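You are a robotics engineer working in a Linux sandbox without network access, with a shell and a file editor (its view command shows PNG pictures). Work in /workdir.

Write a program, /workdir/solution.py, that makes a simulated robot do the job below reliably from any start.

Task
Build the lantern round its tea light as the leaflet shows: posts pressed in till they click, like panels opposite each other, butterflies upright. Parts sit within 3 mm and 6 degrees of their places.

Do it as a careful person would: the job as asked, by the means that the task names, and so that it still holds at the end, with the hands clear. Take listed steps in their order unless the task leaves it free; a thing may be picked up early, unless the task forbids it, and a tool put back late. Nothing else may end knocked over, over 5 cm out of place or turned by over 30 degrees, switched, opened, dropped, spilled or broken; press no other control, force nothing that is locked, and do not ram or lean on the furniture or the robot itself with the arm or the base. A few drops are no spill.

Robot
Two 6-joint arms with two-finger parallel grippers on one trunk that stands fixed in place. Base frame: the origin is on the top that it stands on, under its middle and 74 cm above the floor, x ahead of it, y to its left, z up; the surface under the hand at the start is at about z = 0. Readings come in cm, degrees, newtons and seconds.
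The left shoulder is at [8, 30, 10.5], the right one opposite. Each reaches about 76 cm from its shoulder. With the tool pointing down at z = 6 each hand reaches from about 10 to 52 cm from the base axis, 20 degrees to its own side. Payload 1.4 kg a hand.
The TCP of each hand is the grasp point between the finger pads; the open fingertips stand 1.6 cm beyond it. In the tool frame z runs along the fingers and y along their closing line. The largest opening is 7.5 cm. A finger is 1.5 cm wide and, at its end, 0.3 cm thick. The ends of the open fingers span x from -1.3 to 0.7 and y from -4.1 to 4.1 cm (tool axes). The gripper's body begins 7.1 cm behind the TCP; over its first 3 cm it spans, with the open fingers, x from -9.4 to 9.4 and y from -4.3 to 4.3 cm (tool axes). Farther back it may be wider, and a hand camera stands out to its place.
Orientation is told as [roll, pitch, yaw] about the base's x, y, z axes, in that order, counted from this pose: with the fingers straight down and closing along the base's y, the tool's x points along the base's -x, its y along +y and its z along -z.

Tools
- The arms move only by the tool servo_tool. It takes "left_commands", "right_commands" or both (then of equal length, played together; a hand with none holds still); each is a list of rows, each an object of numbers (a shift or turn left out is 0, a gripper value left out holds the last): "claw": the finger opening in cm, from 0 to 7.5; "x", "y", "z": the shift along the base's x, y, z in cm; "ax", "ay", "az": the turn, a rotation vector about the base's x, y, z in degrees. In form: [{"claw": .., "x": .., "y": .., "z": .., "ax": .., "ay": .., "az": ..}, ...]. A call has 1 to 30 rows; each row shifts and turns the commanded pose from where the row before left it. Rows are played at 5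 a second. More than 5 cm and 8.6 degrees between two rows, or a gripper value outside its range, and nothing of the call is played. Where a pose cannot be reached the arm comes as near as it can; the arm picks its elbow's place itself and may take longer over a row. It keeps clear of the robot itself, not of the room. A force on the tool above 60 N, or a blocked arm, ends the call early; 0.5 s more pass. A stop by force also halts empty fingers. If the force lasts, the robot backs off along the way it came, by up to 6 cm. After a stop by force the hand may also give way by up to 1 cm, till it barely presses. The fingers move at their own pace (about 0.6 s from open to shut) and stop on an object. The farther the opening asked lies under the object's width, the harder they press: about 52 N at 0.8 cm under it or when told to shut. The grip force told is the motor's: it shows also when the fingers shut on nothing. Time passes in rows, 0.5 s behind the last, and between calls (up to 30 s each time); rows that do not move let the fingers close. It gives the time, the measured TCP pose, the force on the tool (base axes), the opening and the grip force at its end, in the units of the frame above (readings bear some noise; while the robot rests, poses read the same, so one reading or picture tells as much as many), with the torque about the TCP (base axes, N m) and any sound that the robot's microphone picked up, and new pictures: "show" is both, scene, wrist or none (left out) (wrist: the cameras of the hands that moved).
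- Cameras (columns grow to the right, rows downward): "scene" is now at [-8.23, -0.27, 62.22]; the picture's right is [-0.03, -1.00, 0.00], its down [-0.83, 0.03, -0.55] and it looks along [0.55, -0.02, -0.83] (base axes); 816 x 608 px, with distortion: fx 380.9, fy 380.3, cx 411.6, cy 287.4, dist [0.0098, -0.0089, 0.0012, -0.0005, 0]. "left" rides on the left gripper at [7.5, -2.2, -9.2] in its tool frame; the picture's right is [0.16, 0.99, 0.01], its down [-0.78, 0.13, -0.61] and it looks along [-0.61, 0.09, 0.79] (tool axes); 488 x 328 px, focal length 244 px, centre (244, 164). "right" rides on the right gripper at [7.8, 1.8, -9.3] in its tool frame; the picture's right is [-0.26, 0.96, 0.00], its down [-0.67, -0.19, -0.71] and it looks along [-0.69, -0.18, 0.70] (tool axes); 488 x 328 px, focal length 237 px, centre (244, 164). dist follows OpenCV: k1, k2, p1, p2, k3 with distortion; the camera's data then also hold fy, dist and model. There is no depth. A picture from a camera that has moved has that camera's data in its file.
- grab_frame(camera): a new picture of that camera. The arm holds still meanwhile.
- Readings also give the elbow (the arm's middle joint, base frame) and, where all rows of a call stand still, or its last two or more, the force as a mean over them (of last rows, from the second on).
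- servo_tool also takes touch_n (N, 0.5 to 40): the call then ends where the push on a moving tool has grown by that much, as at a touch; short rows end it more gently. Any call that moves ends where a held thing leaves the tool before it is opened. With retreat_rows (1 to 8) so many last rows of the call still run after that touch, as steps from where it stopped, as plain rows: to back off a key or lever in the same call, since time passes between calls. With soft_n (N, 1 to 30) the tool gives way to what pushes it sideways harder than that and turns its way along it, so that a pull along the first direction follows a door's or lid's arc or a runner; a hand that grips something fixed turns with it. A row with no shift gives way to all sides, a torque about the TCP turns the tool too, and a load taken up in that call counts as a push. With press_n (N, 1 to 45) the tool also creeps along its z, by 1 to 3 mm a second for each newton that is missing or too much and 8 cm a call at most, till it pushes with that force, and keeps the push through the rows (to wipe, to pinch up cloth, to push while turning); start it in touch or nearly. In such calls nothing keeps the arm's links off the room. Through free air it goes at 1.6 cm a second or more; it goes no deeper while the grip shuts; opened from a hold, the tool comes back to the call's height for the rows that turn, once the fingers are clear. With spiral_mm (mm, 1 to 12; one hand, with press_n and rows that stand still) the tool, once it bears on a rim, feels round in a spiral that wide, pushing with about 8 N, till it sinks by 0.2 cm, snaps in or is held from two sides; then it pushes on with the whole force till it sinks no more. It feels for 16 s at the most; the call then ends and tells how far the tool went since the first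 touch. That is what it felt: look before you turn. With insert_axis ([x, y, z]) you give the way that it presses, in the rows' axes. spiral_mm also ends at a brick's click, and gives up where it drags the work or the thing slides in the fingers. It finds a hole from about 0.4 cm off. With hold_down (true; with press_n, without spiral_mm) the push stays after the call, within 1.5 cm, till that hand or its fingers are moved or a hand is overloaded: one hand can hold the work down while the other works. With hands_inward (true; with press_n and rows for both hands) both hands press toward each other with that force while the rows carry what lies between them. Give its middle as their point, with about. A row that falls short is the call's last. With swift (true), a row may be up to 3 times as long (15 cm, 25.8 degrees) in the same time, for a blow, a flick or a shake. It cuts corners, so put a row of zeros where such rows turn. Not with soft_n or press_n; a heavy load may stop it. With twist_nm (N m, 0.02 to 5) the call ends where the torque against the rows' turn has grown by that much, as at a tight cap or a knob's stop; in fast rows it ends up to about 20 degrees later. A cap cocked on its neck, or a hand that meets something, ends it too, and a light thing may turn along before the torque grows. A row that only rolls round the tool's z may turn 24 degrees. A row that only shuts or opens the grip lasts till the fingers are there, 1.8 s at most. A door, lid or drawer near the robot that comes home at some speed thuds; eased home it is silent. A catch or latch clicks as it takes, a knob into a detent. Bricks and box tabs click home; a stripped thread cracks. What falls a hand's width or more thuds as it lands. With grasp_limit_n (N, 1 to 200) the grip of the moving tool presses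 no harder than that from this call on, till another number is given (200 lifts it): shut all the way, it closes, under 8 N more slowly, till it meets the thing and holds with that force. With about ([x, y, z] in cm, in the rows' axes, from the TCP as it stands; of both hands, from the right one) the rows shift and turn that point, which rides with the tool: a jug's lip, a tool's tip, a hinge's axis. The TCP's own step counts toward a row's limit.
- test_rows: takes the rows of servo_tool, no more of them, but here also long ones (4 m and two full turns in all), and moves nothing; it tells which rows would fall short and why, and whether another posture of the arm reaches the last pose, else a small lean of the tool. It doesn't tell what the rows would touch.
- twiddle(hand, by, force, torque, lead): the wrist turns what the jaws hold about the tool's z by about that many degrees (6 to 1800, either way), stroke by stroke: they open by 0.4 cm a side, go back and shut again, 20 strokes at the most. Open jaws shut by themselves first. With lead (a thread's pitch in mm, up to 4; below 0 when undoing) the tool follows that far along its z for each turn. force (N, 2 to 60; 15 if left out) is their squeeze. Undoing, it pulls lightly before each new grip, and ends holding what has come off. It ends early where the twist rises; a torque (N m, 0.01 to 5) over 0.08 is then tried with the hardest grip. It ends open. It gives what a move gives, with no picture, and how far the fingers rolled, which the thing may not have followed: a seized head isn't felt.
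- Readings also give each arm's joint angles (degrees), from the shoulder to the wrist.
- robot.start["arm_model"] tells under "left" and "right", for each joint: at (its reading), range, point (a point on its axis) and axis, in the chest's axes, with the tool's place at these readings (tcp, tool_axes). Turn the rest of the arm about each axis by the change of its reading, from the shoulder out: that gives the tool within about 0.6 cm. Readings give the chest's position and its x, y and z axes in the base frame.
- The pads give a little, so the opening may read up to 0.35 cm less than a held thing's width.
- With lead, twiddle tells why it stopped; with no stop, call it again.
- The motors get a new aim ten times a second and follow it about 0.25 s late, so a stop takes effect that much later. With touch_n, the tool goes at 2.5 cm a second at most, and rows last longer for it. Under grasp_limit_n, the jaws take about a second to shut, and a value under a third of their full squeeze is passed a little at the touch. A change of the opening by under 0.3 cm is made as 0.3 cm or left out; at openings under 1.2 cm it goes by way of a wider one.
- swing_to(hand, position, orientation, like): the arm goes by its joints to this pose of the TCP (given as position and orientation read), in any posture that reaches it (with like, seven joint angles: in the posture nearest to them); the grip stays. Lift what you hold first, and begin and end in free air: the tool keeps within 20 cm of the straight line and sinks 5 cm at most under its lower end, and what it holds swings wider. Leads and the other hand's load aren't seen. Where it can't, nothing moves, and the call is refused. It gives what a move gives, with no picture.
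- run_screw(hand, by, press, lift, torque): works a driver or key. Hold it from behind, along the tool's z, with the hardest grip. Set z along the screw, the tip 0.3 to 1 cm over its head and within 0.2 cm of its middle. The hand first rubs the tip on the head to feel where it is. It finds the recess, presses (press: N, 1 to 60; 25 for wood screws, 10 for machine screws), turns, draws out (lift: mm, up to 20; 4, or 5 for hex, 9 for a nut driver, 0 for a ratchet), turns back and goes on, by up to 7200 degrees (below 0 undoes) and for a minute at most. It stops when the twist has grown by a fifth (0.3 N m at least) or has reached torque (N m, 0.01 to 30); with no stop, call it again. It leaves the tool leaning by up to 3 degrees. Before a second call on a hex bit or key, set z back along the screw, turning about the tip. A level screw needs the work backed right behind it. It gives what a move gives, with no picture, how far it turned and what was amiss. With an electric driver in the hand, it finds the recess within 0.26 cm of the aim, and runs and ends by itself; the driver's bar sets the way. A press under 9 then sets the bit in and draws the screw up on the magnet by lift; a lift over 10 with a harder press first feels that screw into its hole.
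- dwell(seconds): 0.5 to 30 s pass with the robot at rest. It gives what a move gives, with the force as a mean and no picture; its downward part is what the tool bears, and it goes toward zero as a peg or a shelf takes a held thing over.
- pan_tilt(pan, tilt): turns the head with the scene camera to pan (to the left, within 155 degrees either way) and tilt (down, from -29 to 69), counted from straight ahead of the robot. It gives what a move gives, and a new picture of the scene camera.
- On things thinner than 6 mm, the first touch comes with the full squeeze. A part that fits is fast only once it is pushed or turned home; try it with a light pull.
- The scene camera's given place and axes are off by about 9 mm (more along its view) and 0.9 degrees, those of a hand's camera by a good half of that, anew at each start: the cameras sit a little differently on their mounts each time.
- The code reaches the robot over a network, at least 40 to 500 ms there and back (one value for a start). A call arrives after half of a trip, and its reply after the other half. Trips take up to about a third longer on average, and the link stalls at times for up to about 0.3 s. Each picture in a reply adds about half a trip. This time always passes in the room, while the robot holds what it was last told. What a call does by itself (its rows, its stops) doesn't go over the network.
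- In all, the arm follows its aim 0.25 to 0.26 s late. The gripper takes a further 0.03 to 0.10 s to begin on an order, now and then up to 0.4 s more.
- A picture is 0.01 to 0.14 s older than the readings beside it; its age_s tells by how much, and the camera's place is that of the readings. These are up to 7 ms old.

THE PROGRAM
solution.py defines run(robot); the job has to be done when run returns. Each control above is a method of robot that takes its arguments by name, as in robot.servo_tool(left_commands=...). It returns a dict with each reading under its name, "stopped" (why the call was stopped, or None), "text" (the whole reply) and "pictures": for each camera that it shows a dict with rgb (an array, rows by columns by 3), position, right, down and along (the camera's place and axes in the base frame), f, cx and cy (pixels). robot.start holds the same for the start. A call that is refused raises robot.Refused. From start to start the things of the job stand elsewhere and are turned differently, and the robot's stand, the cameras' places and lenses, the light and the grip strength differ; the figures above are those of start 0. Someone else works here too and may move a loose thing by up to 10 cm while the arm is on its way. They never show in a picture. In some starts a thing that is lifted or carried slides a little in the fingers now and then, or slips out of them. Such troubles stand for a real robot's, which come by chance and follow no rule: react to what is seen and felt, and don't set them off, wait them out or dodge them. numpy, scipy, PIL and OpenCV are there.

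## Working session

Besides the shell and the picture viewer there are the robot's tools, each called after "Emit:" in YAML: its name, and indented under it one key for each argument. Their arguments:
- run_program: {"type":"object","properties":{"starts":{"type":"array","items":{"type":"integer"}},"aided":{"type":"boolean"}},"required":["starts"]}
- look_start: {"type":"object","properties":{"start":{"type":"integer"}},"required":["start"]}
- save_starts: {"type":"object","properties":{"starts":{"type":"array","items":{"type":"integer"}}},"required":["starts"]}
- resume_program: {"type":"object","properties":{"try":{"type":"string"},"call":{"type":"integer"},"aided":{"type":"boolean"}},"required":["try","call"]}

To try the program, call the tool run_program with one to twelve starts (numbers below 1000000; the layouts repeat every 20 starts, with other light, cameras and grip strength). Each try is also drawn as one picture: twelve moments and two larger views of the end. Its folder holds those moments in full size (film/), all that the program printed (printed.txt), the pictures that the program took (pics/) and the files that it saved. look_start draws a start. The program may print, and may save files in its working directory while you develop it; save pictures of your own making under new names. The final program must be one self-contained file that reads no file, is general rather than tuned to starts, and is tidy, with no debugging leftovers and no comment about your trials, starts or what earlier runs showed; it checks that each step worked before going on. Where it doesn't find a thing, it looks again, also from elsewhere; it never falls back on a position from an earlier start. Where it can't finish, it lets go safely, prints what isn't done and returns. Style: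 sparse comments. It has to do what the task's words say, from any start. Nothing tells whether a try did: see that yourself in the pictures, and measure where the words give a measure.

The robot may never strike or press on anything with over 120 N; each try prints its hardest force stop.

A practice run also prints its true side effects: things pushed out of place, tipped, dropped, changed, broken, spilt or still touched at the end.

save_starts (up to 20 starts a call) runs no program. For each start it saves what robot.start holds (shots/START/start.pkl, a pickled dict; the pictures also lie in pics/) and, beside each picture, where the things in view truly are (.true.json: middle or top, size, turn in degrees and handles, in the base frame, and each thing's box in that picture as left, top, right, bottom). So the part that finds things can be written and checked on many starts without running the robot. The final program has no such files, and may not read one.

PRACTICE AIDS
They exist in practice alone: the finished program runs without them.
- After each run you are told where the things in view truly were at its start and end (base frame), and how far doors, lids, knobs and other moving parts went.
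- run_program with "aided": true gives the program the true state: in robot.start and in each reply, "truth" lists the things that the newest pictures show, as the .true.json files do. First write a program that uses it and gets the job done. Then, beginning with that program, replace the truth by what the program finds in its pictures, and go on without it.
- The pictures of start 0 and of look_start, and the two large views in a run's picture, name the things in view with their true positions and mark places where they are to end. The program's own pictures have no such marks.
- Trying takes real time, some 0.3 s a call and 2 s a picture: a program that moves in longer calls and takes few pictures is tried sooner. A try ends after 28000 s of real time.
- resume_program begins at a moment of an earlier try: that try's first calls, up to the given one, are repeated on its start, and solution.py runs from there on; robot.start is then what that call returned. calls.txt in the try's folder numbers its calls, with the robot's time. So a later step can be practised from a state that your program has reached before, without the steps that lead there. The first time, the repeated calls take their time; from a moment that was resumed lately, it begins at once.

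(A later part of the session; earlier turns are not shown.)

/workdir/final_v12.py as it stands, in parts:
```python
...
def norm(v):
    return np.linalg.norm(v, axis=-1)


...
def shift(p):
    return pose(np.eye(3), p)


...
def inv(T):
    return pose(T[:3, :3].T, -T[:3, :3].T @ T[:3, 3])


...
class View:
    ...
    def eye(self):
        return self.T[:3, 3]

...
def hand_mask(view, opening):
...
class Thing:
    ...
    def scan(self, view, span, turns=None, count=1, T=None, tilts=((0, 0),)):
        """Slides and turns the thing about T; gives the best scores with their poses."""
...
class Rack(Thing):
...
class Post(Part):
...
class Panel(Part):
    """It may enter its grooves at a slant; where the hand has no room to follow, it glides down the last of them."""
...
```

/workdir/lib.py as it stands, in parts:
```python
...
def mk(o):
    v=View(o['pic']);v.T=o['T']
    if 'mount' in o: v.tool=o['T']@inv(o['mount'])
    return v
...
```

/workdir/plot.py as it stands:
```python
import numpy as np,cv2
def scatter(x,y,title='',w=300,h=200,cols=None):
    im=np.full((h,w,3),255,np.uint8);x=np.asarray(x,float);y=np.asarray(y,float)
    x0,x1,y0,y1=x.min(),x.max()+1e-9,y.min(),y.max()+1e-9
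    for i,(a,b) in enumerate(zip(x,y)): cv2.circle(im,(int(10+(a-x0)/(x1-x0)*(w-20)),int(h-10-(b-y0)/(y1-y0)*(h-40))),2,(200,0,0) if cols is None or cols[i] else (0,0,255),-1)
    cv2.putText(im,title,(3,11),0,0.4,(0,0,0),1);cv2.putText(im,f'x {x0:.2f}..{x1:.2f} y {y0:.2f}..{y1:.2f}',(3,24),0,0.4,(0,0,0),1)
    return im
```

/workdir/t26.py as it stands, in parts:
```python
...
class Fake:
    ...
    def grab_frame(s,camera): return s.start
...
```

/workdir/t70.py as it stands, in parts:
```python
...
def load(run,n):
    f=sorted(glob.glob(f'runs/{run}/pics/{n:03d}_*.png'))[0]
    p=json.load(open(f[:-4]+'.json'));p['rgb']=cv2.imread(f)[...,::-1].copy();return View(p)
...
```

```bash
cd /workdir && head -5 runs/046_start181/calls.txt; wc -l runs/046_start181/calls.txt; grep -v servo_tool runs/046_start181/calls.txt | tr '\n' ';'; echo; cat runs/046_start181/pics/343_left.json | head -c 900; echo; awk '$2>495 && $2<560' runs/046_start181/calls.txt | tr '\n' ';'; cat src/dev.py; cat build.sh; cat lib.py
```

```text
1 0.1 s grab_frame
2 0.6 s grab_frame
3 0.7 s grab_frame
4 0.9 s grab_frame
5 1.3 s grab_frame
484 runs/046_start181/calls.txt
1 0.1 s grab_frame;2 0.6 s grab_frame;3 0.7 s grab_frame;4 0.9 s grab_frame;5 1.3 s grab_frame;6 2.1 s grab_frame;7 3.5 s grab_frame;8 5.1 s swing_to;10 9.4 s swing_to;19 33.2 s grab_frame;44 74.4 s swing_to;87 146.5 s swing_to;124 208.6 s swing_to;155 262.3 s swing_to;187 350.9 s swing_to;244 447.2 s swing_to;279 511.1 s swing_to;304 570.0 s grab_frame;305 572.2 s swing_to;308 580.0 s grab_frame;312 590.2 s grab_frame;315 599.1 s grab_frame;350 661.7 s swing_to;410 754.1 s swing_to;413 759.6 s grab_frame;434 803.9 s swing_to;456 847.7 s swing_to;479 895.8 s swing_to;
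{"position": [20.83, 26.61, 11.73], "right": [0.8939, 0.4084, -0.1846], "down": [0.34, -0.3496, 0.873], "along": [0.292, -0.8432, -0.4514], "f": 201.1, "cx": 244.0, "cy": 164.0, "age_s": 0.045}
270 497.1 s servo_tool;271 498.7 s servo_tool;272 500.3 s servo_tool;273 501.9 s servo_tool;274 503.6 s servo_tool;275 504.8 s servo_tool;276 506.9 s servo_tool;277 509.4 s servo_tool;278 510.2 s servo_tool;279 511.1 s swing_to;280 515.0 s servo_tool;281 515.8 s servo_tool;282 524.5 s servo_tool;283 526.4 s servo_tool;284 533.0 s servo_tool;285 534.0 s servo_tool;286 534.9 s servo_tool;287 536.9 s servo_tool;288 537.7 s servo_tool;289 539.4 s servo_tool;290 540.2 s servo_tool;291 542.7 s servo_tool;292 543.5 s servo_tool;293 549.4 s servo_tool;294 550.2 s servo_tool;295 551.8 s servo_tool;296 553.2 s servo_tool;297 554.6 s servo_tool;298 559.2 s servo_tool;

import pickle,time,traceback
np.set_printoptions(linewidth=250,suppress=True,precision=2)
LOG=[];OUT=[None];PUSH=[];JOB=[None]
def trace(*a):
    if OUT[0]: print(*[round(float(x),2) if isinstance(x,(float,np.floating)) else x for x in a],file=OUT[0],flush=True)
_vi=View.__init__
def _init(self,p): _vi(self,p);self.pic=p
View.__init__=_init
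_bi=Bench.__init__
def _binit(self,r): JOB[0]=self;_bi(self,r)
Bench.__init__=_binit
def trace_view(arm,v):
    j=JOB[0];th=[(type(t).__name__,t.name,t.T.copy(),t.k,w.name) for w in j.things for t in (w,*w.parts)]
    o=dict(pic=v.pic,T=v.T,things=th,hold=getattr(j,'hold',None),located=v.located)
    if arm: o.update(hand=arm.hand,mount=arm.model.mount,open=arm.opening,q=arm.q,truth=arm.reply.get('truth'))
    LOG.append(o);trace('view',len(LOG)-1,arm.hand if arm else 'scene',v.located,arm.reply['t'] if arm else '')
def trace_push(arm,f):
    PUSH.append((arm.side,arm.aim,arm.q,arm.force,arm.reply[arm.hand+'_moment'],f))
    trace('push',f,arm.force,arm.tool[:3,3],[l for l in arm.reply['text'].split('\n') if l.startswith('heard')])
_run=run
def run(robot):
    OUT[0]=open('out.txt','w');t=time.process_time()
    try: _run(robot)
    except Exception: trace(traceback.format_exc());print(traceback.format_exc()[-150:])
    finally: trace('cpu',time.process_time()-t);pickle.dump(LOG,open('log.pkl','wb'));pickle.dump(PUSH,open('push.pkl','wb'))
PLAYS=[];_play=Arm.play
def _pl(self,aims,way=(),**o):
    import sys
    q=self.q;r=_play(self,aims,way,**o)
    PLAYS.append((self.side,sys._getframe(1).f_code.co_name,self.reply['t'],q,self.q,np.array(aims[-4:]),self.lead.copy(),self.breakaway.copy(),len(LOG)));return r
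Arm.play=_pl
_run2=run
def run(robot):
    _run2(robot);pickle.dump(PLAYS,open('plays.pkl','wb'))
#!/bin/bash
cd /workdir
cat src/{kin,view,calib,fit,things,arm,job}.py > /tmp/all.py
if [ "$1" = final ]; then grep -vE '^\s*trace(_[a-z]+)?\(' /tmp/all.py > solution.py; else cat /tmp/all.py src/dev.py ${1:+src/$1.py} > solution.py; fi
python3 -c "import solution" && wc -l solution.py
exec(''.join(open(f'/workdir/src/{n}.py').read() for n in ('kin','view','calib','fit','things','arm','job','dev')))
import pickle,time,json,glob,os,sys
from plot import scatter
np.set_printoptions(linewidth=200,suppress=True,precision=2)
def mk(o):
    v=View(o['pic']);v.T=o['T']
    if 'mount' in o: v.tool=o['T']@inv(o['mount'])
    return v
def crop(v,c,hw,hh,k,segs=(),pts=(),gain=1.0,cols=None):
    M=np.array([[k,0,(hw-c[0])*k],[0,k,(hh-c[1])*k]],float)
    im=cv2.warpAffine(np.clip(v.rgb[...,::-1]*gain,0,255).astype(np.uint8),M,(int(2*hw*k),int(2*hh*k)),flags=cv2.INTER_CUBIC)
    f=lambda uv:tuple(np.clip((M@np.r_[uv,1])*16,-1e6,1e6).astype(int).tolist())
    for s in segs:
        a,b=v.project(np.array(s));cv2.line(im,f(a),f(b),(0,0,255),1,cv2.LINE_AA,4)
    for p in pts: cv2.circle(im,f(p),16,(0,255,255),-1,cv2.LINE_AA,4)
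    return im
def scene(s):
    st=pickle.load(open(f'/workdir/shots/{s}/start.pkl','rb'));v=View(st['pictures']['scene']);g=Grid(v);M=upright([0,0,0],g.heading());v.T=M@g.locate(inv(M)@v.T)[0]
    return v,json.load(open(f'/workdir/shots/{s}/pics/000_scene.true.json'))['things']
SHOTS=sorted(int(d) for d in os.listdir('/workdir/shots') if os.path.exists(f'/workdir/shots/{d}/start.pkl'))
```

```bash
cd /workdir && cat src/view.py | sed -n 1,110p; cat src/drop1.py src/skew1.py; ls runs | tail -60 | tr '\n' ' '; ls runs/*/log.pkl | wc -l
```

```text
# ---------------------------------------------------------------- pictures

PITCH = 2.0


def blur(image, sigma):
    return cv2.GaussianBlur(image, (0, 0), sigma)


def grow(mask, pixels):
    kernel = cv2.getStructuringElement(cv2.MORPH_ELLIPSE, (2 * abs(pixels) + 1,) * 2)
    return (cv2.dilate if pixels > 0 else cv2.erode)(mask.astype(np.uint8), kernel) > 0


def sample(image, uv):
    flat = np.nan_to_num(uv.reshape(-1, 2)).astype(np.float32)
    n = len(flat)
    flat = np.vstack([flat, np.zeros((-n % 256 + 256, 2), np.float32)]).reshape(-1, 256, 2)
    out = cv2.remap(image, flat, None, cv2.INTER_LINEAR, borderMode=cv2.BORDER_REPLICATE)
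    return out.reshape((-1,) + image.shape[2:])[:n].reshape(uv.shape[:-1] + image.shape[2:])


class View:
    """A picture with its camera's pose T (axes: right, down, along)."""

    def __init__(self, picture):
        self.rgb = np.ascontiguousarray(picture["rgb"])
        self.h, self.w = self.rgb.shape[:2]
        self.f = picture["f"]
        self.K = np.array([[self.f, 0, picture["cx"] - 0.5],
                           [0, picture.get("fy", self.f), picture["cy"] - 0.5], [0, 0, 1]])
        self.dist = np.array(picture.get("dist", np.zeros(5)), float)
        u, _, vt = np.linalg.svd(np.array([picture[k] for k in ("right", "down", "along")]).T)
        self.told = pose(u @ vt, picture["position"])
        self.T = self.tool = self.told
        self.located = True
        self.log = np.log(self.rgb.astype(np.float32) + 10)
        soft = blur(self.log, 0.8)
        self.colour = blur(self.rgb.astype(np.float32), 0.6)
        self.pale = self.colour @ np.float32([0.55, 0, 0.45])
        self.blue = self.colour @ np.float32([0, 0, 1])
        self.wood = self.colour @ np.float32([1, -0.3, -0.7])
        self.teal = self.colour @ np.float32([-1.3, 0.5, 0.5])
        self.purple = self.colour @ np.float32([0.35, -1.15, 0.65])
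        self.dyed = np.maximum(self.teal, self.purple)
        self.hidden = np.zeros((self.h, self.w), np.float32)
        self.light = soft.mean(2)
        self.tint = np.dstack([soft[..., 1] - soft[..., 0], soft[..., 1] - soft[..., 2]])
        self.grey = -100 * norm(self.tint)

    @property
    def eye(self):
        return self.T[:3, 3]

    def project(self, points):
        c = (points - self.eye) @ self.T[:3, :3]
        xy = c[..., :2] / np.maximum(c[..., 2:], 0.1)
        if self.dist.any():
            k1, k2, p1, p2, k3 = self.dist
            x, y = np.clip(xy[..., 0], -2, 2), np.clip(xy[..., 1], -2, 2)
            r = np.minimum(x * x + y * y, 3)
            xy = xy * (1 + r * (k1 + r * (k2 + r * k3)))[..., None] + np.stack(
                [2 * p1 * x * y + p2 * (r + 2 * x * x), p1 * (r + 2 * y * y) + 2 * p2 * x * y], -1)
        return xy * self.K[[0, 1], [0, 1]] + self.K[:2, 2]

    def bearings(self, uv):
        uv = np.asarray(uv, float)
        xy = cv2.undistortPoints(uv.reshape(-1, 1, 2), self.K, self.dist).reshape(uv.shape)
        return unit(np.concatenate([xy, np.ones_like(xy[..., :1])], -1))

    def on_mat(self, uv):
        d = self.bearings(uv) @ self.T[:3, :3].T
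        return self.eye - d * self.eye[2] / np.minimum(d[..., 2:], -1e-3)

    def inside(self, uv, margin=2):
        return ((uv >= margin) & (uv <= np.array([self.w, self.h]) - 1 - margin)).all(-1)

    def cover(self, boxes):
        """Blanks out what the boxes hide."""
        for T, half in boxes:
            corners = np.clip(self.project(apply(T, block(0, half))), -9999, 9999)
            cv2.fillConvexPoly(self.hidden, cv2.convexHull(corners.round().astype(np.int32)), 1)

    def shows(self, points):
        uv = self.project(points)
        clear = (sample(self.hidden, uv) < 0.5) | (apply(inv(self.tool), points)[..., 0] > 0.6)
        return clear & self.inside(uv, 3) & ((points - self.eye) @ self.T[:3, 2] > 1)


def mat_mask(view):
    """The pixels that have the commonest greenish tint of the bench."""
    tint = blur(view.tint, 1.2)
    v, u = np.mgrid[0:view.h:4, 0:view.w:4]
    near = norm(view.on_mat(np.dstack([u, v])) - [25, 0, 0]) < 32
    green = near & (tint[v, u, 0] > 0.08) & (tint[v, u, 0] < 0.95) & (view.light[v, u] > np.log(62))
    if green.sum() < 100:
        return np.zeros((view.h, view.w), bool)
    counts, ea, eb = np.histogram2d(*tint[v, u][green].T, bins=100, range=[[-1.5, 1.5]] * 2)
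    i, j = np.unravel_index(np.argmax(blur(counts, 1.0)), counts.shape)
    commonest = np.array([ea[i], eb[j]]) + 0.015
    return norm(tint - commonest) < 0.09 + 0.1 * commonest[0]


def thin_lines(view, mask):
    """Points on the thin bright lines within the mask, and the lines' directions there."""
    image = blur(view.log.mean(2), 0.9)
    gx, gy, xx, yy, xy = (cv2.Sobel(image, cv2.CV_32F, *order) / scale for order, scale in
                          (((1, 0), 8), ((0, 1), 8), ((2, 0), 4), ((0, 2), 4), ((1, 1), 4)))
    sine, cosine = -2 * blur(xy, 1.5), blur(yy - xx, 1.5)
    angle = 0.5 * np.arctan2(sine, cosine)


def _run(robot):
    b=Builder(robot);b.survey();rng=np.random.default_rng(int(abs(robot.start['left_position'][0])*1000));k=b.lantern.k
    posts=[p for p in b.rack.parts if isinstance(p,Post)];pans=[p for p in b.rack.parts if isinstance(p,Panel)];D=[]
    sock=shift((CORNERS[0]*SOCKET+Z*POST_TOP)*k);side=shift(np.array([0,SOCKET,BASE_TOP+Panel.height])*k)
    for parts,seat,key in (([b.tea_light],shift(Z*2.9),'light'),([posts[1]],sock,'post'),([posts[2]],sock,'post'),([pans[3]],side,'teal'),([pans[0]],side,'purple'),([b.roof],shift(Z*14.7),'lantern roof')):
        try:
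            b.take(*b.choose(b.source(parts),seat));arm,part=b.busy,b.held
            way=arm.route(arm.reach(b.vantage(arm,apply(b.lantern.T,Z*2.9),part.afar)),b.obstacles(arm))
            n=int(rng.integers(1,len(way)+1));arm.follow(way[:n]);z=(arm.tool@b.hold@part.foot)[:3,3]
            arm.grip(part.width+0.6);b.held,arm.load=None,np.zeros((0,3));arm.line(shift(Z*4)@arm.tool);b.park(arm)
            r=robot.grab_frame(camera='scene');v=b.overview();LOG[-1]['truth']=r['truth'];i=len(LOG)-1
            z0=[t for t in robot.start['truth'] if t['name'].endswith('base')][0]['foot_top_z'][0]
            old=[t['centre'] for t in robot.start['truth']]+[d[1]['centre'] for d in D]
            new=[t for t in r['truth'] if key in t['name'] and min(norm(np.subtract(t['centre'],c)) for c in old)>0.9]
            trace('FELL',key,z,[(t['centre'],t['tilt'],np.subtract(t['foot_top_z'],z0)) for t in new])
            for t in new[:1]:
                c=np.array(t['centre'])-Z*z0;D.append((i,t))
                for turn in (40,-40): b.close_up(c,23,turn)
        except (Failed,robot.Refused) as e: trace('TROUBLE',e)
    pickle.dump(D,open('drops.pkl','wb'));b.leave()


# practice fixture: panels are taken swung, unknown to the program, or are lowered with a false hold
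_appr=Builder.approach;_take=Builder.take;_lower=Builder.lower;RNG=[];LIE=[None];N=[0];DONE=[]
def _approach(self,arm,part,grip):
    if not RNG: RNG.append(np.random.default_rng(int(abs(self.robot.start['left_position'][0])*1000)))
    LIE[0]=None
    if isinstance(part,Panel) and part.origin is None:
        N[0]+=1
        if N[0]%2:
            r=RNG[0];pad=apply(grip,PAD);a=r.choice([-1,1])*r.uniform(2.3,5)
            g=shift(pad)@pose(rot(Y*a),0)@shift(-pad)@grip
            ok=_appr(self,arm,part,g)
            if ok:
                trace('LIE',a,gap(grip@inv(g)@part.foot,part.foot));LIE[0]=part.T;part.T=arm.tool@inv(grip)
            return ok
    return _appr(self,arm,part,grip)
def _tk(self,arm,part,grip):
    try: _take(self,arm,part,grip)
    finally:
        if LIE[0] is not None: part.origin=LIE[0]
def _lw(self,arm,part,seat):
    if isinstance(part,Panel) and N[0]%2==0 and part not in DONE:
        DONE.append(part);a=RNG[0].choice([-1,1])*RNG[0].uniform(3.5,6);trace('FALSE',a)
        self.hold=self.hold@part.foot@pose(rot(Y*a),0)@inv(part.foot)
    r=_lower(self,arm,part,seat);trace('LOWERED',r,[l for l in arm.heard.split('\n') if l.startswith('heard')]);return r
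_gr=Arm.grip
def _g(self,o,f=200): _gr(self,o,f);trace('grip',o,f,self.opening,self.reply[self.hand+'_gripper_force'],self.force)
Builder.approach=_approach;Builder.take=_tk;Builder.lower=_lw;Arm.grip=_g
037_start123 037_start124 037_start129 037_start134 037_start135 037_start147 038_start124 038_start126 038_start135 038_start147 039_start123 039_start126 039_start135 039_start147 040_start150 040_start151 040_start152 040_start153 040_start154 040_start155 040_start156 040_start157 040_start159 040_start160 040_start161 040_start162 041_start159 041_start19 042_start158 042_start159 042_start19 042_start39 043_start150 043_start153 043_start156 043_start99 044_start139 044_start153 044_start158 045_start168 045_start169 045_start170 045_start171 045_start172 045_start173 045_start174 045_start175 045_start176 045_start177 045_start178 046_start180 046_start181 046_start182 046_start183 046_start184 046_start185 046_start186 046_start187 046_start199 046_start219 157
```

```bash
cd /workdir && cat > solution.py <<'EOF'
import numpy as np
def run(robot):
    s=robot.start
    print(s['t'],s['left_position'],s['left_orientation'],s['left_force'],s['left_moment'],s['left_opening'],s['left_joint angles'])
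    for cam in ('left','scene'):
        r=robot.grab_frame(camera=cam)
        for t in r['truth']:
            if 'rack' in t['name'] or 'purple' in t['name']: print(cam,{k:v for k,v in t.items() if k!='box'})
EOF
sed -n 296,306p runs/046_start181/calls.txt
```

```text
296 553.2 s servo_tool
297 554.6 s servo_tool
298 559.2 s servo_tool
299 560.0 s servo_tool
300 562.2 s servo_tool
301 564.8 s servo_tool
302 568.9 s servo_tool
303 569.7 s servo_tool
304 570.0 s grab_frame
305 572.2 s swing_to
306 578.9 s servo_tool
```

Emit:
resume_program:
  try: "046_start181"
  call: 300
  aided: true

```text
start 181: the program ran to its end; ended at 563 s after 2 calls; force stops 0; side effects: ln panel is still touched; picture: runs/047_start181/film.png
truly, at the start (base frame, cm): square lantern base middle [20.6, -10.6, 0.5], turned -15.0 degrees; teal butterfly panel middle [11.7, 13.4, 4.7], turned -78.0 degrees; purple flower panel middle [15.4, 14.2, 4.7], turned -78.0 degrees; teal butterfly panel middle [19.6, 15.0, 4.7], turned -78.0 degrees; purple flower panel middle [23.3, 15.8, 4.7], turned -78.0 degrees; white wax tea light middle [22.8, -21.6, 1.3], turned 20.0 degrees; lantern roof middle [33.3, -29.6, 3.2], turned -41.0 degrees; grooved post middle [12.9, 6.6, 4.7], turned -64.0 degrees; grooved post middle [16.8, 7.4, 4.7], turned 140.0 degrees; grooved post middle [20.8, 8.3, 4.7], turned -144.0 degrees; grooved post middle [24.7, 9.1, 4.7], turned 130.0 degrees; roof board middle [27.5, -26.1, 0.1], turned -85.0 degrees; lantern leaflet middle [47.2, -4.5, 11.9], turned -72.0 degrees; panel rack middle [17.9, 12.3, 0.7], turned -78.0 degrees; pink napkin middle [37.7, -57.1, 1.1], its own corners [[34.7, -61.0, -0.4], [28.2, -56.2, -0.4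], [31.6, -47.2, -0.4], [50.4, -63.1, -0.4]], 32% lying open
truly, at the end (base frame, cm): square lantern base middle [20.8, -10.4, 0.5], turned -15.0 degrees; teal butterfly panel middle [24.2, -11.4, 5.1], turned -105.0 degrees; purple flower panel middle [15.4, 14.2, 4.7], turned -78.0 degrees; teal butterfly panel middle [17.2, -9.5, 5.1], turned -105.0 degrees; purple flower panel middle [23.6, 15.9, 4.7], turned -78.0 degrees; white wax tea light middle [20.7, -10.5, 1.7], turned 40.0 degrees; lantern roof middle [33.3, -29.6, 3.2], turned -41.0 degrees; grooved post middle [18.2, -6.0, 4.8], turned -105.0 degrees; grooved post middle [16.3, -13.0, 4.8], turned 75.0 degrees; grooved post middle [25.2, -7.8, 4.8], turned -104.0 degrees; grooved post middle [23.3, -14.9, 4.8], turned 165.0 degrees; panel rack middle [17.9, 12.3, 0.7], turned -78.0 degrees; roof board middle [27.5, -26.1, 0.1], turned -85.0 degrees; pink napkin middle [37.7, -57.1, 1.1], its own corners [[34.7, -61.0, -0.4], [28.2, -56.2, -0.4], [31.6, -47.2, -0.4], [50.4, -63.1, -0.4]], 32% lying open; lantern leaflet middle [47.2, -4.5, 11.9], turned -72.0 degrees
562.2 [23.46, 16.72, 6.04] [-11.6, -20.9, -70.9] [0.4, -0.1, -0.4] [-0.01, -0.07, -0.02] 0.1 [27.8, -10.3, 0.0, 128.5, 54.4, 67.3, -43.8]
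left {'name': 'purple flower panel', 'centre': [15.4, 14.2, 4.7], 'size': [6.6, 0.2, 8.2], 'yaw': -78.0, 'tilt': 0, 'foot_top_z': [0.6, 8.8]}
left {'name': 'purple flower panel', 'centre': [23.6, 15.9, 4.7], 'size': [6.6, 0.2, 8.2], 'yaw': -78.0, 'tilt': 5, 'foot_top_z': [0.6, 8.8]}
left {'name': 'panel rack', 'centre': [17.9, 12.3, 0.7], 'size': [13.4, 16.8, 2.2], 'yaw': -78.0, 'tilt': 0, 'foot_top_z': [-0.5, 1.8]}
scene {'name': 'purple flower panel', 'centre': [15.4, 14.2, 4.7], 'size': [6.6, 0.2, 8.2], 'yaw': -78.0, 'tilt': 0, 'foot_top_z': [0.6, 8.8]}
scene {'name': 'purple flower panel', 'centre': [23.6, 15.9, 4.7], 'size': [6.6, 0.2, 8.2], 'yaw': -78.0, 'tilt': 5, 'foot_top_z': [0.6, 8.8]}
scene {'name': 'panel rack', 'centre': [17.9, 12.3, 0.7], 'size': [13.4, 16.8, 2.2], 'yaw': -78.0, 'tilt': 0, 'foot_top_z': [-0.5, 1.8]}
```

Emit:
resume_program:
  try: "046_start181"
  call: 294
  aided: true

```text
start 181: the program ran to its end; ended at 551 s after 2 calls; force stops 0; side effects: none; picture: runs/048_start181/film.png
truly, at the start (base frame, cm): square lantern base middle [20.6, -10.6, 0.5], turned -15.0 degrees; teal butterfly panel middle [11.7, 13.4, 4.7], turned -78.0 degrees; purple flower panel middle [15.4, 14.2, 4.7], turned -78.0 degrees; teal butterfly panel middle [19.6, 15.0, 4.7], turned -78.0 degrees; purple flower panel middle [23.3, 15.8, 4.7], turned -78.0 degrees; white wax tea light middle [22.8, -21.6, 1.3], turned 20.0 degrees; lantern roof middle [33.3, -29.6, 3.2], turned -41.0 degrees; grooved post middle [12.9, 6.6, 4.7], turned -64.0 degrees; grooved post middle [16.8, 7.4, 4.7], turned 140.0 degrees; grooved post middle [20.8, 8.3, 4.7], turned -144.0 degrees; grooved post middle [24.7, 9.1, 4.7], turned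 130.0 degrees; roof board middle [27.5, -26.1, 0.1], turned -85.0 degrees; lantern leaflet middle [47.2, -4.5, 11.9], turned -72.0 degrees; panel rack middle [17.9, 12.3, 0.7], turned -78.0 degrees; pink napkin middle [37.7, -57.1, 1.1], its own corners [[34.7, -61.0, -0.4], [28.2, -56.2, -0.4], [31.6, -47.2, -0.4], [50.4, -63.1, -0.4]], 32% lying open
truly, at the end (base frame, cm): square lantern base middle [20.8, -10.4, 0.5], turned -15.0 degrees; teal butterfly panel middle [24.2, -11.4, 5.1], turned -105.0 degrees; purple flower panel middle [15.4, 14.2, 4.7], turned -78.0 degrees; teal butterfly panel middle [17.2, -9.5, 5.1], turned -105.0 degrees; purple flower panel middle [23.6, 15.9, 4.7], turned -78.0 degrees; white wax tea light middle [20.7, -10.5, 1.7], turned 40.0 degrees; lantern roof middle [33.3, -29.6, 3.2], turned -41.0 degrees; grooved post middle [18.2, -6.0, 4.8], turned -105.0 degrees; grooved post middle [16.3, -13.0, 4.8], turned 75.0 degrees; grooved post middle [25.2, -7.8, 4.8], turned -104.0 degrees; grooved post middle [23.3, -14.9, 4.8], turned 165.0 degrees; panel rack middle [17.9, 12.3, 0.7], turned -78.0 degrees; roof board middle [27.5, -26.1, 0.1], turned -85.0 degrees; pink napkin middle [37.7, -57.1, 1.1], its own corners [[34.7, -61.0, -0.4], [28.2, -56.2, -0.4], [31.6, -47.2, -0.4], [50.4, -63.1, -0.4]], 32% lying open; lantern leaflet middle [47.2, -4.5, 11.9], turned -72.0 degrees
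550.2 [24.4, 16.84, 11.62] [-11.4, -20.9, -71.3] [0.4, -0.1, -0.7] [0.01, 0.0, -0.05] 2.32 [26.6, -10.2, 0.0, 115.5, 67.8, 67.3, -45.5]
left {'name': 'purple flower panel', 'centre': [15.4, 14.2, 4.7], 'size': [6.6, 0.2, 8.2], 'yaw': -78.0, 'tilt': 0, 'foot_top_z': [0.6, 8.8]}
left {'name': 'purple flower panel', 'centre': [23.6, 15.9, 4.7], 'size': [6.6, 0.2, 8.2], 'yaw': -78.0, 'tilt': 5, 'foot_top_z': [0.6, 8.8]}
left {'name': 'panel rack', 'centre': [17.9, 12.3, 0.7], 'size': [13.4, 16.8, 2.2], 'yaw': -78.0, 'tilt': 0, 'foot_top_z': [-0.5, 1.8]}
scene {'name': 'purple flower panel', 'centre': [15.4, 14.2, 4.7], 'size': [6.6, 0.2, 8.2], 'yaw': -78.0, 'tilt': 0, 'foot_top_z': [0.6, 8.8]}
scene {'name': 'purple flower panel', 'centre': [23.6, 15.9, 4.7], 'size': [6.6, 0.2, 8.2], 'yaw': -78.0, 'tilt': 5, 'foot_top_z': [0.6, 8.8]}
scene {'name': 'panel rack', 'centre': [17.9, 12.3, 0.7], 'size': [13.4, 16.8, 2.2], 'yaw': -78.0, 'tilt': 0, 'foot_top_z': [-0.5, 1.8]}
```

```bash
cd /workdir && cp final_v12.py solution.py && cat > t100.py <<'EOF'
from lib import *
import re
from multiprocessing import Pool
def one(run):
    out=[]
    try: L=pickle.load(open(run+'/log.pkl','rb'));lines=open(run+'/out.txt').read().split('\n')
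    except Exception: return out
    views=[];name=None
    for l in lines:
        if l.startswith('view'): views.append(int(l.split()[1]))
        if l.startswith('PLAN'): name=l.split()[1]
        if l.startswith('at ') and name in('post','teal','purple'):
            o=L[views[-1]];p=L[views[-2]]
            if 'mount' not in o or 'mount' not in p: continue
            v=mk(o);w=mk(p)
            th=[t for t in o['things'] if t[4]=='rack']
            if len(th)<2: continue
            rack=Rack(th[0][2],th[0][3])
            parts=[Post(t[2],t[3]) if t[0]=='Post' else Panel(t[2],t[3],t[1].split()[0]) for t in th[1:]]
            part=min(parts,key=lambda q:norm((q.T-v.tool)[:2,3]))
            if norm((part.T-v.tool)[:2,3])>3.5: continue
            tilt=np.degrees(np.arcsin(part.T[2,1]))
            outward=np.degrees(np.arcsin(part.T[:3,2]@rack.T[:3,1]))*np.sign((inv(rack.T)@part.T)[1,3])
            res=[]
            for vv,oo,dz in ((v,o,-4.2),(w,p,4.2)):
                T,tool=vv.T,vv.tool;vv.T,vv.tool=oo['mount'],np.eye(4);vv.hidden=hand_mask(vv,oo['open']);vv.T,vv.tool=T,tool
                res+=[rack.scan(vv,1,(-4,0,4),T=shift(Z*z)@rack.T)[0][0] for z in (0,dz)]
            out.append((run,views[-1],part.name,outward,(inv(rack.T)@part.T)[1,3],*res))
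    return out
runs=[r for r in sorted(glob.glob('runs/*')) if int(r[5:8])>=26 and os.path.exists(r+'/log.pkl')]
with Pool(6) as P: R=sum(P.map(one,runs),[])
pickle.dump(R,open('t100.pkl','wb'))
print(len(runs),len(R))
pan=[r for r in R if 'panel' in r[2]]
print(np.histogram([r[3] for r in pan],np.arange(-7,8)))
for r in pan:
    if abs(r[3])>2.5: print(r[:3],np.array(r[3:]))
for kind in('panel','post'):
    A=np.array([r[5:] for r in R if kind in r[2]])
    print(kind,len(A));print(np.percentile(np.c_[A,A[:,0]-A[:,1],A[:,2]-A[:,3]],[0,1,10,50,90,99,100],axis=0))
EOF
nproc; time python3 t100.py
```

```text
2
69 445
(array([ 0, 13, 24, 30,  0,  0, 24, 21,  0,  1, 46,  9,  4,  0]), array([-7, -6, -5, -4, -3, -2, -1,  0,  1,  2,  3,  4,  5,  6,  7]))
('runs/027_start1', 81, 'teal panel') [3.41 2.29 0.29 0.12 0.29 0.1 ]
('runs/027_start12', 86, 'teal panel') [3.43 2.64 0.36 0.16 0.37 0.05]
('runs/027_start12', 108, 'teal panel') [-3.69 -5.5   0.24  0.19  0.19  0.08]
('runs/027_start12', 119, 'purple panel') [5.31 6.96 0.41 0.17 0.34 0.1 ]
('runs/027_start14', 117, 'teal panel') [ 3.25 -6.44  0.29  0.1   0.17  0.06]
('runs/027_start14', 166, 'teal panel') [-5.38  1.43  0.25  0.11  0.4   0.04]
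('runs/027_start14', 175, 'purple panel') [-5.67  5.46  0.3   0.12  0.36  0.09]
('runs/027_start3', 83, 'teal panel') [3.4  2.47 0.35 0.18 0.39 0.02]
('runs/027_start7', 92, 'teal panel') [-4.06 -5.51  0.19  0.21  0.23  0.12]
('runs/027_start7', 176, 'teal panel') [-26.74  -1.2    0.26   0.04   0.39   0.13]
('runs/027_start7', 273, 'teal panel') [-5.6   0.36  0.33  0.1   0.38  0.03]
('runs/027_start7', 283, 'purple panel') [-5.32 -2.14  0.29  0.14  0.21  0.08]
('runs/027_start9', 123, 'teal panel') [3.32 2.46 0.36 0.14 0.42 0.01]
('runs/028_start86', 57, 'teal panel') [-3.71 -5.79  0.33  0.15  0.44  0.1 ]
('runs/028_start86', 65, 'teal panel') [3.58 1.95 0.38 0.11 0.41 0.07]
('runs/028_start86', 76, 'purple panel') [3.84 5.88 0.16 0.1  0.15 0.05]
('runs/028_start86', 87, 'purple panel') [-5.09 -1.84  0.2   0.09  0.21  0.01]
('runs/028_start87', 67, 'teal panel') [3.1  2.34 0.28 0.12 0.2  0.05]
('runs/028_start87', 76, 'teal panel') [-3.77 -5.46  0.28  0.21  0.29  0.02]
('runs/028_start87', 84, 'teal panel') [-4.95 -5.28  0.26  0.22  0.28  0.03]
('runs/028_start87', 104, 'purple panel') [4.88 6.46 0.25 0.13 0.26 0.09]
('runs/028_start89', 176, 'teal panel') [3.38 2.72 0.31 0.11 0.37 0.01]
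('runs/028_start89', 187, 'teal panel') [-3.74 -5.61  0.37  0.21  0.34  0.02]
('runs/028_start89', 199, 'purple panel') [3.93 6.95 0.36 0.08 0.38 0.07]
('runs/028_start89', 210, 'purple panel') [-5.16 -1.35  0.48  0.07  0.46 -0.02]
('runs/028_start93', 56, 'teal panel') [3.32 2.67 0.39 0.18 0.4  0.07]
('runs/028_start93', 65, 'teal panel') [-3.36 -5.13  0.26  0.21  0.18  0.14]
('runs/028_start93', 74, 'purple panel') [3.85 6.65 0.41 0.14 0.43 0.14]
('runs/028_start93', 83, 'purple panel') [-4.2  -1.17  0.45  0.11  0.55  0.05]
('runs/028_start94', 62, 'teal panel') [3.36 2.24 0.15 0.08 0.13 0.06]
('runs/028_start94', 70, 'teal panel') [-4.31 -5.55  0.2   0.16  0.23  0.11]
('runs/028_start94', 82, 'purple panel') [4.09 6.5  0.39 0.19 0.42 0.17]
('runs/028_start94', 91, 'purple panel') [-4.84 -1.52  0.48  0.07  0.56  0.08]
('runs/028_start95', 61, 'teal panel') [2.93 2.17 0.36 0.14 0.36 0.07]
('runs/028_start95', 70, 'teal panel') [-3.78 -5.76  0.35  0.27  0.41  0.16]
('runs/028_start95', 78, 'purple panel') [3.41 6.16 0.39 0.18 0.38 0.13]
('runs/028_start95', 89, 'purple panel') [-3.95 -1.72  0.45  0.06  0.45  0.01]
('runs/028_start96', 99, 'purple panel') [-4.55 -1.52  0.33  0.09  0.4   0.03]
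('runs/028_start96', 107, 'purple panel') [4.38 6.42 0.33 0.11 0.39 0.1 ]
('runs/029_start87', 58, 'teal panel') [3.16 2.34 0.28 0.09 0.19 0.06]
('runs/029_start87', 69, 'teal panel') [-3.52 -5.45  0.26  0.22  0.3   0.05]
('runs/029_start89', 59, 'teal panel') [3.18 2.68 0.31 0.12 0.37 0.04]
('runs/029_start89', 67, 'teal panel') [-3.53 -5.66  0.32  0.19  0.39 -0.01]
('runs/029_start89', 76, 'purple panel') [3.91 6.92 0.35 0.08 0.32 0.06]
('runs/029_start89', 88, 'purple panel') [-4.44 -1.4   0.48  0.08  0.44 -0.  ]
('runs/029_start90', 112, 'purple panel') [-4.34 -1.41  0.44  0.1   0.46  0.03]
('runs/029_start96', 83, 'purple panel') [-4.28 -1.55  0.34  0.07  0.41  0.02]
('runs/029_start96', 91, 'purple panel') [4.39 6.41 0.32 0.13 0.41 0.1 ]
('runs/030_start100', 68, 'teal panel') [3.36 2.53 0.33 0.21 0.44 0.09]
('runs/030_start100', 79, 'teal panel') [-3.82 -5.42  0.3   0.17  0.47  0.07]
('runs/030_start100', 88, 'purple panel') [4.   6.61 0.33 0.14 0.39 0.11]
('runs/030_start100', 98, 'purple panel') [-4.64 -1.34  0.46  0.08  0.59  0.02]
('runs/030_start101', 63, 'teal panel') [3.44 2.36 0.19 0.09 0.13 0.07]
('runs/030_start101', 71, 'teal panel') [-3.57 -5.62  0.25  0.17  0.2   0.15]
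('runs/030_start101', 81, 'purple panel') [-4.42 -1.53  0.26  0.09  0.18  0.1 ]
('runs/030_start101', 99, 'purple panel') [-5.68  4.93  0.33  0.09  0.43  0.05]
('runs/030_start102', 61, 'teal panel') [-3.38 -1.66  0.3   0.18  0.45  0.01]
('runs/030_start102', 70, 'teal panel') [3.49 2.26 0.34 0.19 0.38 0.11]
('runs/030_start102', 78, 'purple panel') [-3.9  -5.56  0.26  0.12  0.22  0.09]
('runs/030_start102', 87, 'purple panel') [3.91 6.27 0.41 0.13 0.46 0.11]
('runs/030_start103', 68, 'teal panel') [-3.41 -5.    0.31  0.21  0.22  0.13]
('runs/030_start103', 76, 'teal panel') [4.5  3.21 0.4  0.06 0.39 0.03]
('runs/030_start103', 87, 'purple panel') [4.73 7.26 0.37 0.09 0.4  0.13]
('runs/030_start103', 97, 'purple panel') [-5.29 -0.76  0.45  0.1   0.55  0.06]
('runs/030_start104', 64, 'teal panel') [-3.44 -5.66  0.29  0.19  0.36  0.01]
('runs/030_start104', 75, 'teal panel') [3.39 2.4  0.3  0.14 0.37 0.06]
('runs/030_start104', 83, 'purple panel') [ 4.    6.46  0.24  0.22  0.23 -0.03]
('runs/030_start104', 91, 'purple panel') [-4.43 -1.54  0.22  0.07  0.21  0.04]
('runs/030_start105', 88, 'purple panel') [ 4.16 -2.39  0.27  0.11  0.24  0.1 ]
('runs/030_start105', 96, 'purple panel') [-5.16  5.3   0.19  0.08  0.22  0.04]
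('runs/030_start106', 61, 'teal panel') [3.29 2.36 0.19 0.07 0.14 0.05]
('runs/030_start106', 69, 'teal panel') [-5.23 -5.27  0.18  0.18  0.24  0.01]
('runs/030_start106', 77, 'purple panel') [4.88 6.21 0.39 0.2  0.38 0.08]
('runs/030_start106', 85, 'purple panel') [-5.09 -1.59  0.49  0.06  0.52  0.05]
('runs/030_start107', 99, 'purple panel') [-4.84  5.54  0.24  0.06  0.23  0.07]
('runs/030_start108', 65, 'teal panel') [-4.   -5.37  0.2   0.14  0.16  0.07]
('runs/030_start108', 74, 'teal panel') [-4.97 -1.23  0.21  0.09  0.17  0.06]
('runs/030_start109', 78, 'teal panel') [3.59 2.65 0.21 0.17 0.32 0.06]
('runs/030_start109', 89, 'teal panel') [-4.42 -5.63  0.29  0.16  0.31  0.03]
('runs/030_start109', 104, 'purple panel') [5.04 6.86 0.17 0.06 0.14 0.05]
('runs/030_start109', 112, 'purple panel') [ 5.29 -3.13  0.21  0.08  0.2   0.06]
('runs/030_start110', 60, 'teal panel') [-3.31 -5.77  0.27  0.19  0.42  0.01]
('runs/030_start110', 68, 'teal panel') [3.48 2.01 0.37 0.13 0.41 0.05]
('runs/030_start110', 77, 'purple panel') [3.82 5.94 0.37 0.13 0.4  0.09]
('runs/030_start110', 87, 'purple panel') [-4.23 -1.8   0.41  0.09  0.48  0.03]
('runs/030_start97', 61, 'teal panel') [3.26 2.69 0.33 0.12 0.38 0.07]
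('runs/030_start97', 71, 'teal panel') [-3.45 -5.58  0.44  0.18  0.45 -0.04]
('runs/030_start97', 90, 'purple panel') [3.46 6.89 0.35 0.19 0.44 0.09]
('runs/030_start97', 101, 'purple panel') [-3.8  -1.39  0.52  0.13  0.6   0.02]
('runs/041_start159', 65, 'teal panel') [3.44 2.49 0.31 0.2  0.37 0.05]
('runs/041_start159', 75, 'teal panel') [-3.49 -5.36  0.36  0.18  0.43  0.12]
('runs/041_start19', 72, 'teal panel') [3.37 2.58 0.3  0.15 0.32 0.07]
('runs/041_start19', 80, 'teal panel') [-3.57 -5.29  0.33  0.21  0.37  0.03]
('runs/041_start19', 298, 'teal panel') [-3.3  -5.09  0.16  0.11  0.19  0.06]
('runs/042_start158', 64, 'teal panel') [-3.64 -5.64  0.36  0.21  0.45  0.08]
('runs/042_start158', 72, 'teal panel') [3.53 6.7  0.3  0.15 0.37 0.11]
('runs/042_start158', 81, 'purple panel') [3.81 2.61 0.44 0.08 0.47 0.07]
('runs/042_start158', 89, 'purple panel') [-4.07 -1.47  0.44  0.11  0.51  0.05]
('runs/042_start159', 64, 'teal panel') [3.49 2.52 0.33 0.19 0.39 0.04]
('runs/042_start159', 72, 'teal panel') [-3.58 -5.32  0.35  0.19  0.43  0.13]
('runs/042_start159', 80, 'purple panel') [3.94 6.5  0.34 0.15 0.37 0.12]
('runs/042_start159', 89, 'purple panel') [-4.32 -1.34  0.46  0.05  0.52  0.05]
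('runs/042_start19', 63, 'teal panel') [3.38 2.56 0.3  0.18 0.32 0.04]
('runs/042_start19', 72, 'teal panel') [-3.66 -5.27  0.31  0.19  0.4   0.03]
('runs/042_start19', 80, 'purple panel') [3.61 6.52 0.24 0.06 0.17 0.07]
('runs/042_start19', 89, 'purple panel') [-4.61 -1.2   0.25  0.11  0.24  0.03]
('runs/042_start39', 58, 'teal panel') [3.37 2.33 0.3  0.16 0.38 0.06]
('runs/042_start39', 67, 'teal panel') [-3.78 -5.5   0.37  0.17  0.4   0.01]
('runs/042_start39', 76, 'purple panel') [3.76 6.33 0.35 0.13 0.36 0.11]
('runs/042_start39', 86, 'purple panel') [-4.8  -1.45  0.45  0.06  0.49  0.01]
('runs/043_start150', 68, 'teal panel') [3.28 2.55 0.41 0.13 0.44 0.04]
('runs/043_start150', 79, 'teal panel') [-3.77 -5.19  0.34  0.13  0.46  0.05]
('runs/043_start150', 90, 'purple panel') [3.55 6.49 0.43 0.11 0.36 0.1 ]
('runs/043_start150', 100, 'purple panel') [-4.08 -1.23  0.48  0.08  0.5   0.01]
('runs/043_start153', 96, 'purple panel') [-4.01  5.96  0.26  0.03  0.36  0.11]
('runs/043_start156', 83, 'purple panel') [-5.21 -1.23  0.41  0.1   0.45  0.07]
('runs/043_start99', 62, 'teal panel') [3.44 2.62 0.32 0.23 0.34 0.04]
('runs/043_start99', 72, 'teal panel') [-3.65 -5.2   0.2   0.16  0.15  0.1 ]
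('runs/043_start99', 86, 'purple panel') [5.18 6.73 0.35 0.18 0.34 0.1 ]
('runs/043_start99', 94, 'purple panel') [-5.01 -1.16  0.41  0.05  0.49  0.05]
('runs/044_start139', 66, 'teal panel') [3.25 2.33 0.36 0.2  0.4  0.08]
('runs/044_start139', 74, 'teal panel') [-3.58 -5.52  0.31  0.17  0.49  0.14]
('runs/044_start139', 90, 'purple panel') [3.69 6.31 0.4  0.14 0.47 0.14]
('runs/044_start139', 99, 'purple panel') [-4.2  -1.51  0.43  0.06  0.55  0.05]
('runs/044_start158', 67, 'teal panel') [-3.49 -5.65  0.34  0.3   0.47  0.13]
('runs/044_start158', 75, 'teal panel') [3.47 6.69 0.33 0.12 0.36 0.08]
('runs/044_start158', 89, 'purple panel') [3.85 2.62 0.45 0.09 0.45 0.04]
('runs/044_start158', 97, 'purple panel') [-3.97 -1.49  0.44  0.11  0.52  0.05]
panel 173
[[ 0.12  0.03  0.13 -0.04 -0.02  0.04]
 [ 0.14  0.04  0.14 -0.02 -0.01  0.05]
 [ 0.2   0.06  0.18  0.01  0.05  0.1 ]
 [ 0.31  0.13  0.36  0.06  0.16  0.28]
 [ 0.44  0.2   0.47  0.12  0.34  0.44]
 [ 0.48  0.25  0.57  0.16  0.41  0.52]
 [ 0.52  0.3   0.6   0.17  0.43  0.57]]
post 272
[[ 0.    0.    0.   -0.03 -0.05  0.  ]
 [ 0.16  0.08  0.14 -0.01 -0.04  0.04]
 [ 0.21  0.14  0.22  0.02  0.    0.13]
 [ 0.27  0.2   0.31  0.08  0.07  0.23]
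 [ 0.36  0.27  0.44  0.15  0.15  0.36]
 [ 0.44  0.33  0.52  0.19  0.22  0.43]
 [ 0.48  0.35  0.54  0.19  0.31  0.47]]
real	0m18.386s
user	0m17.990s
sys	0m3.832s
```

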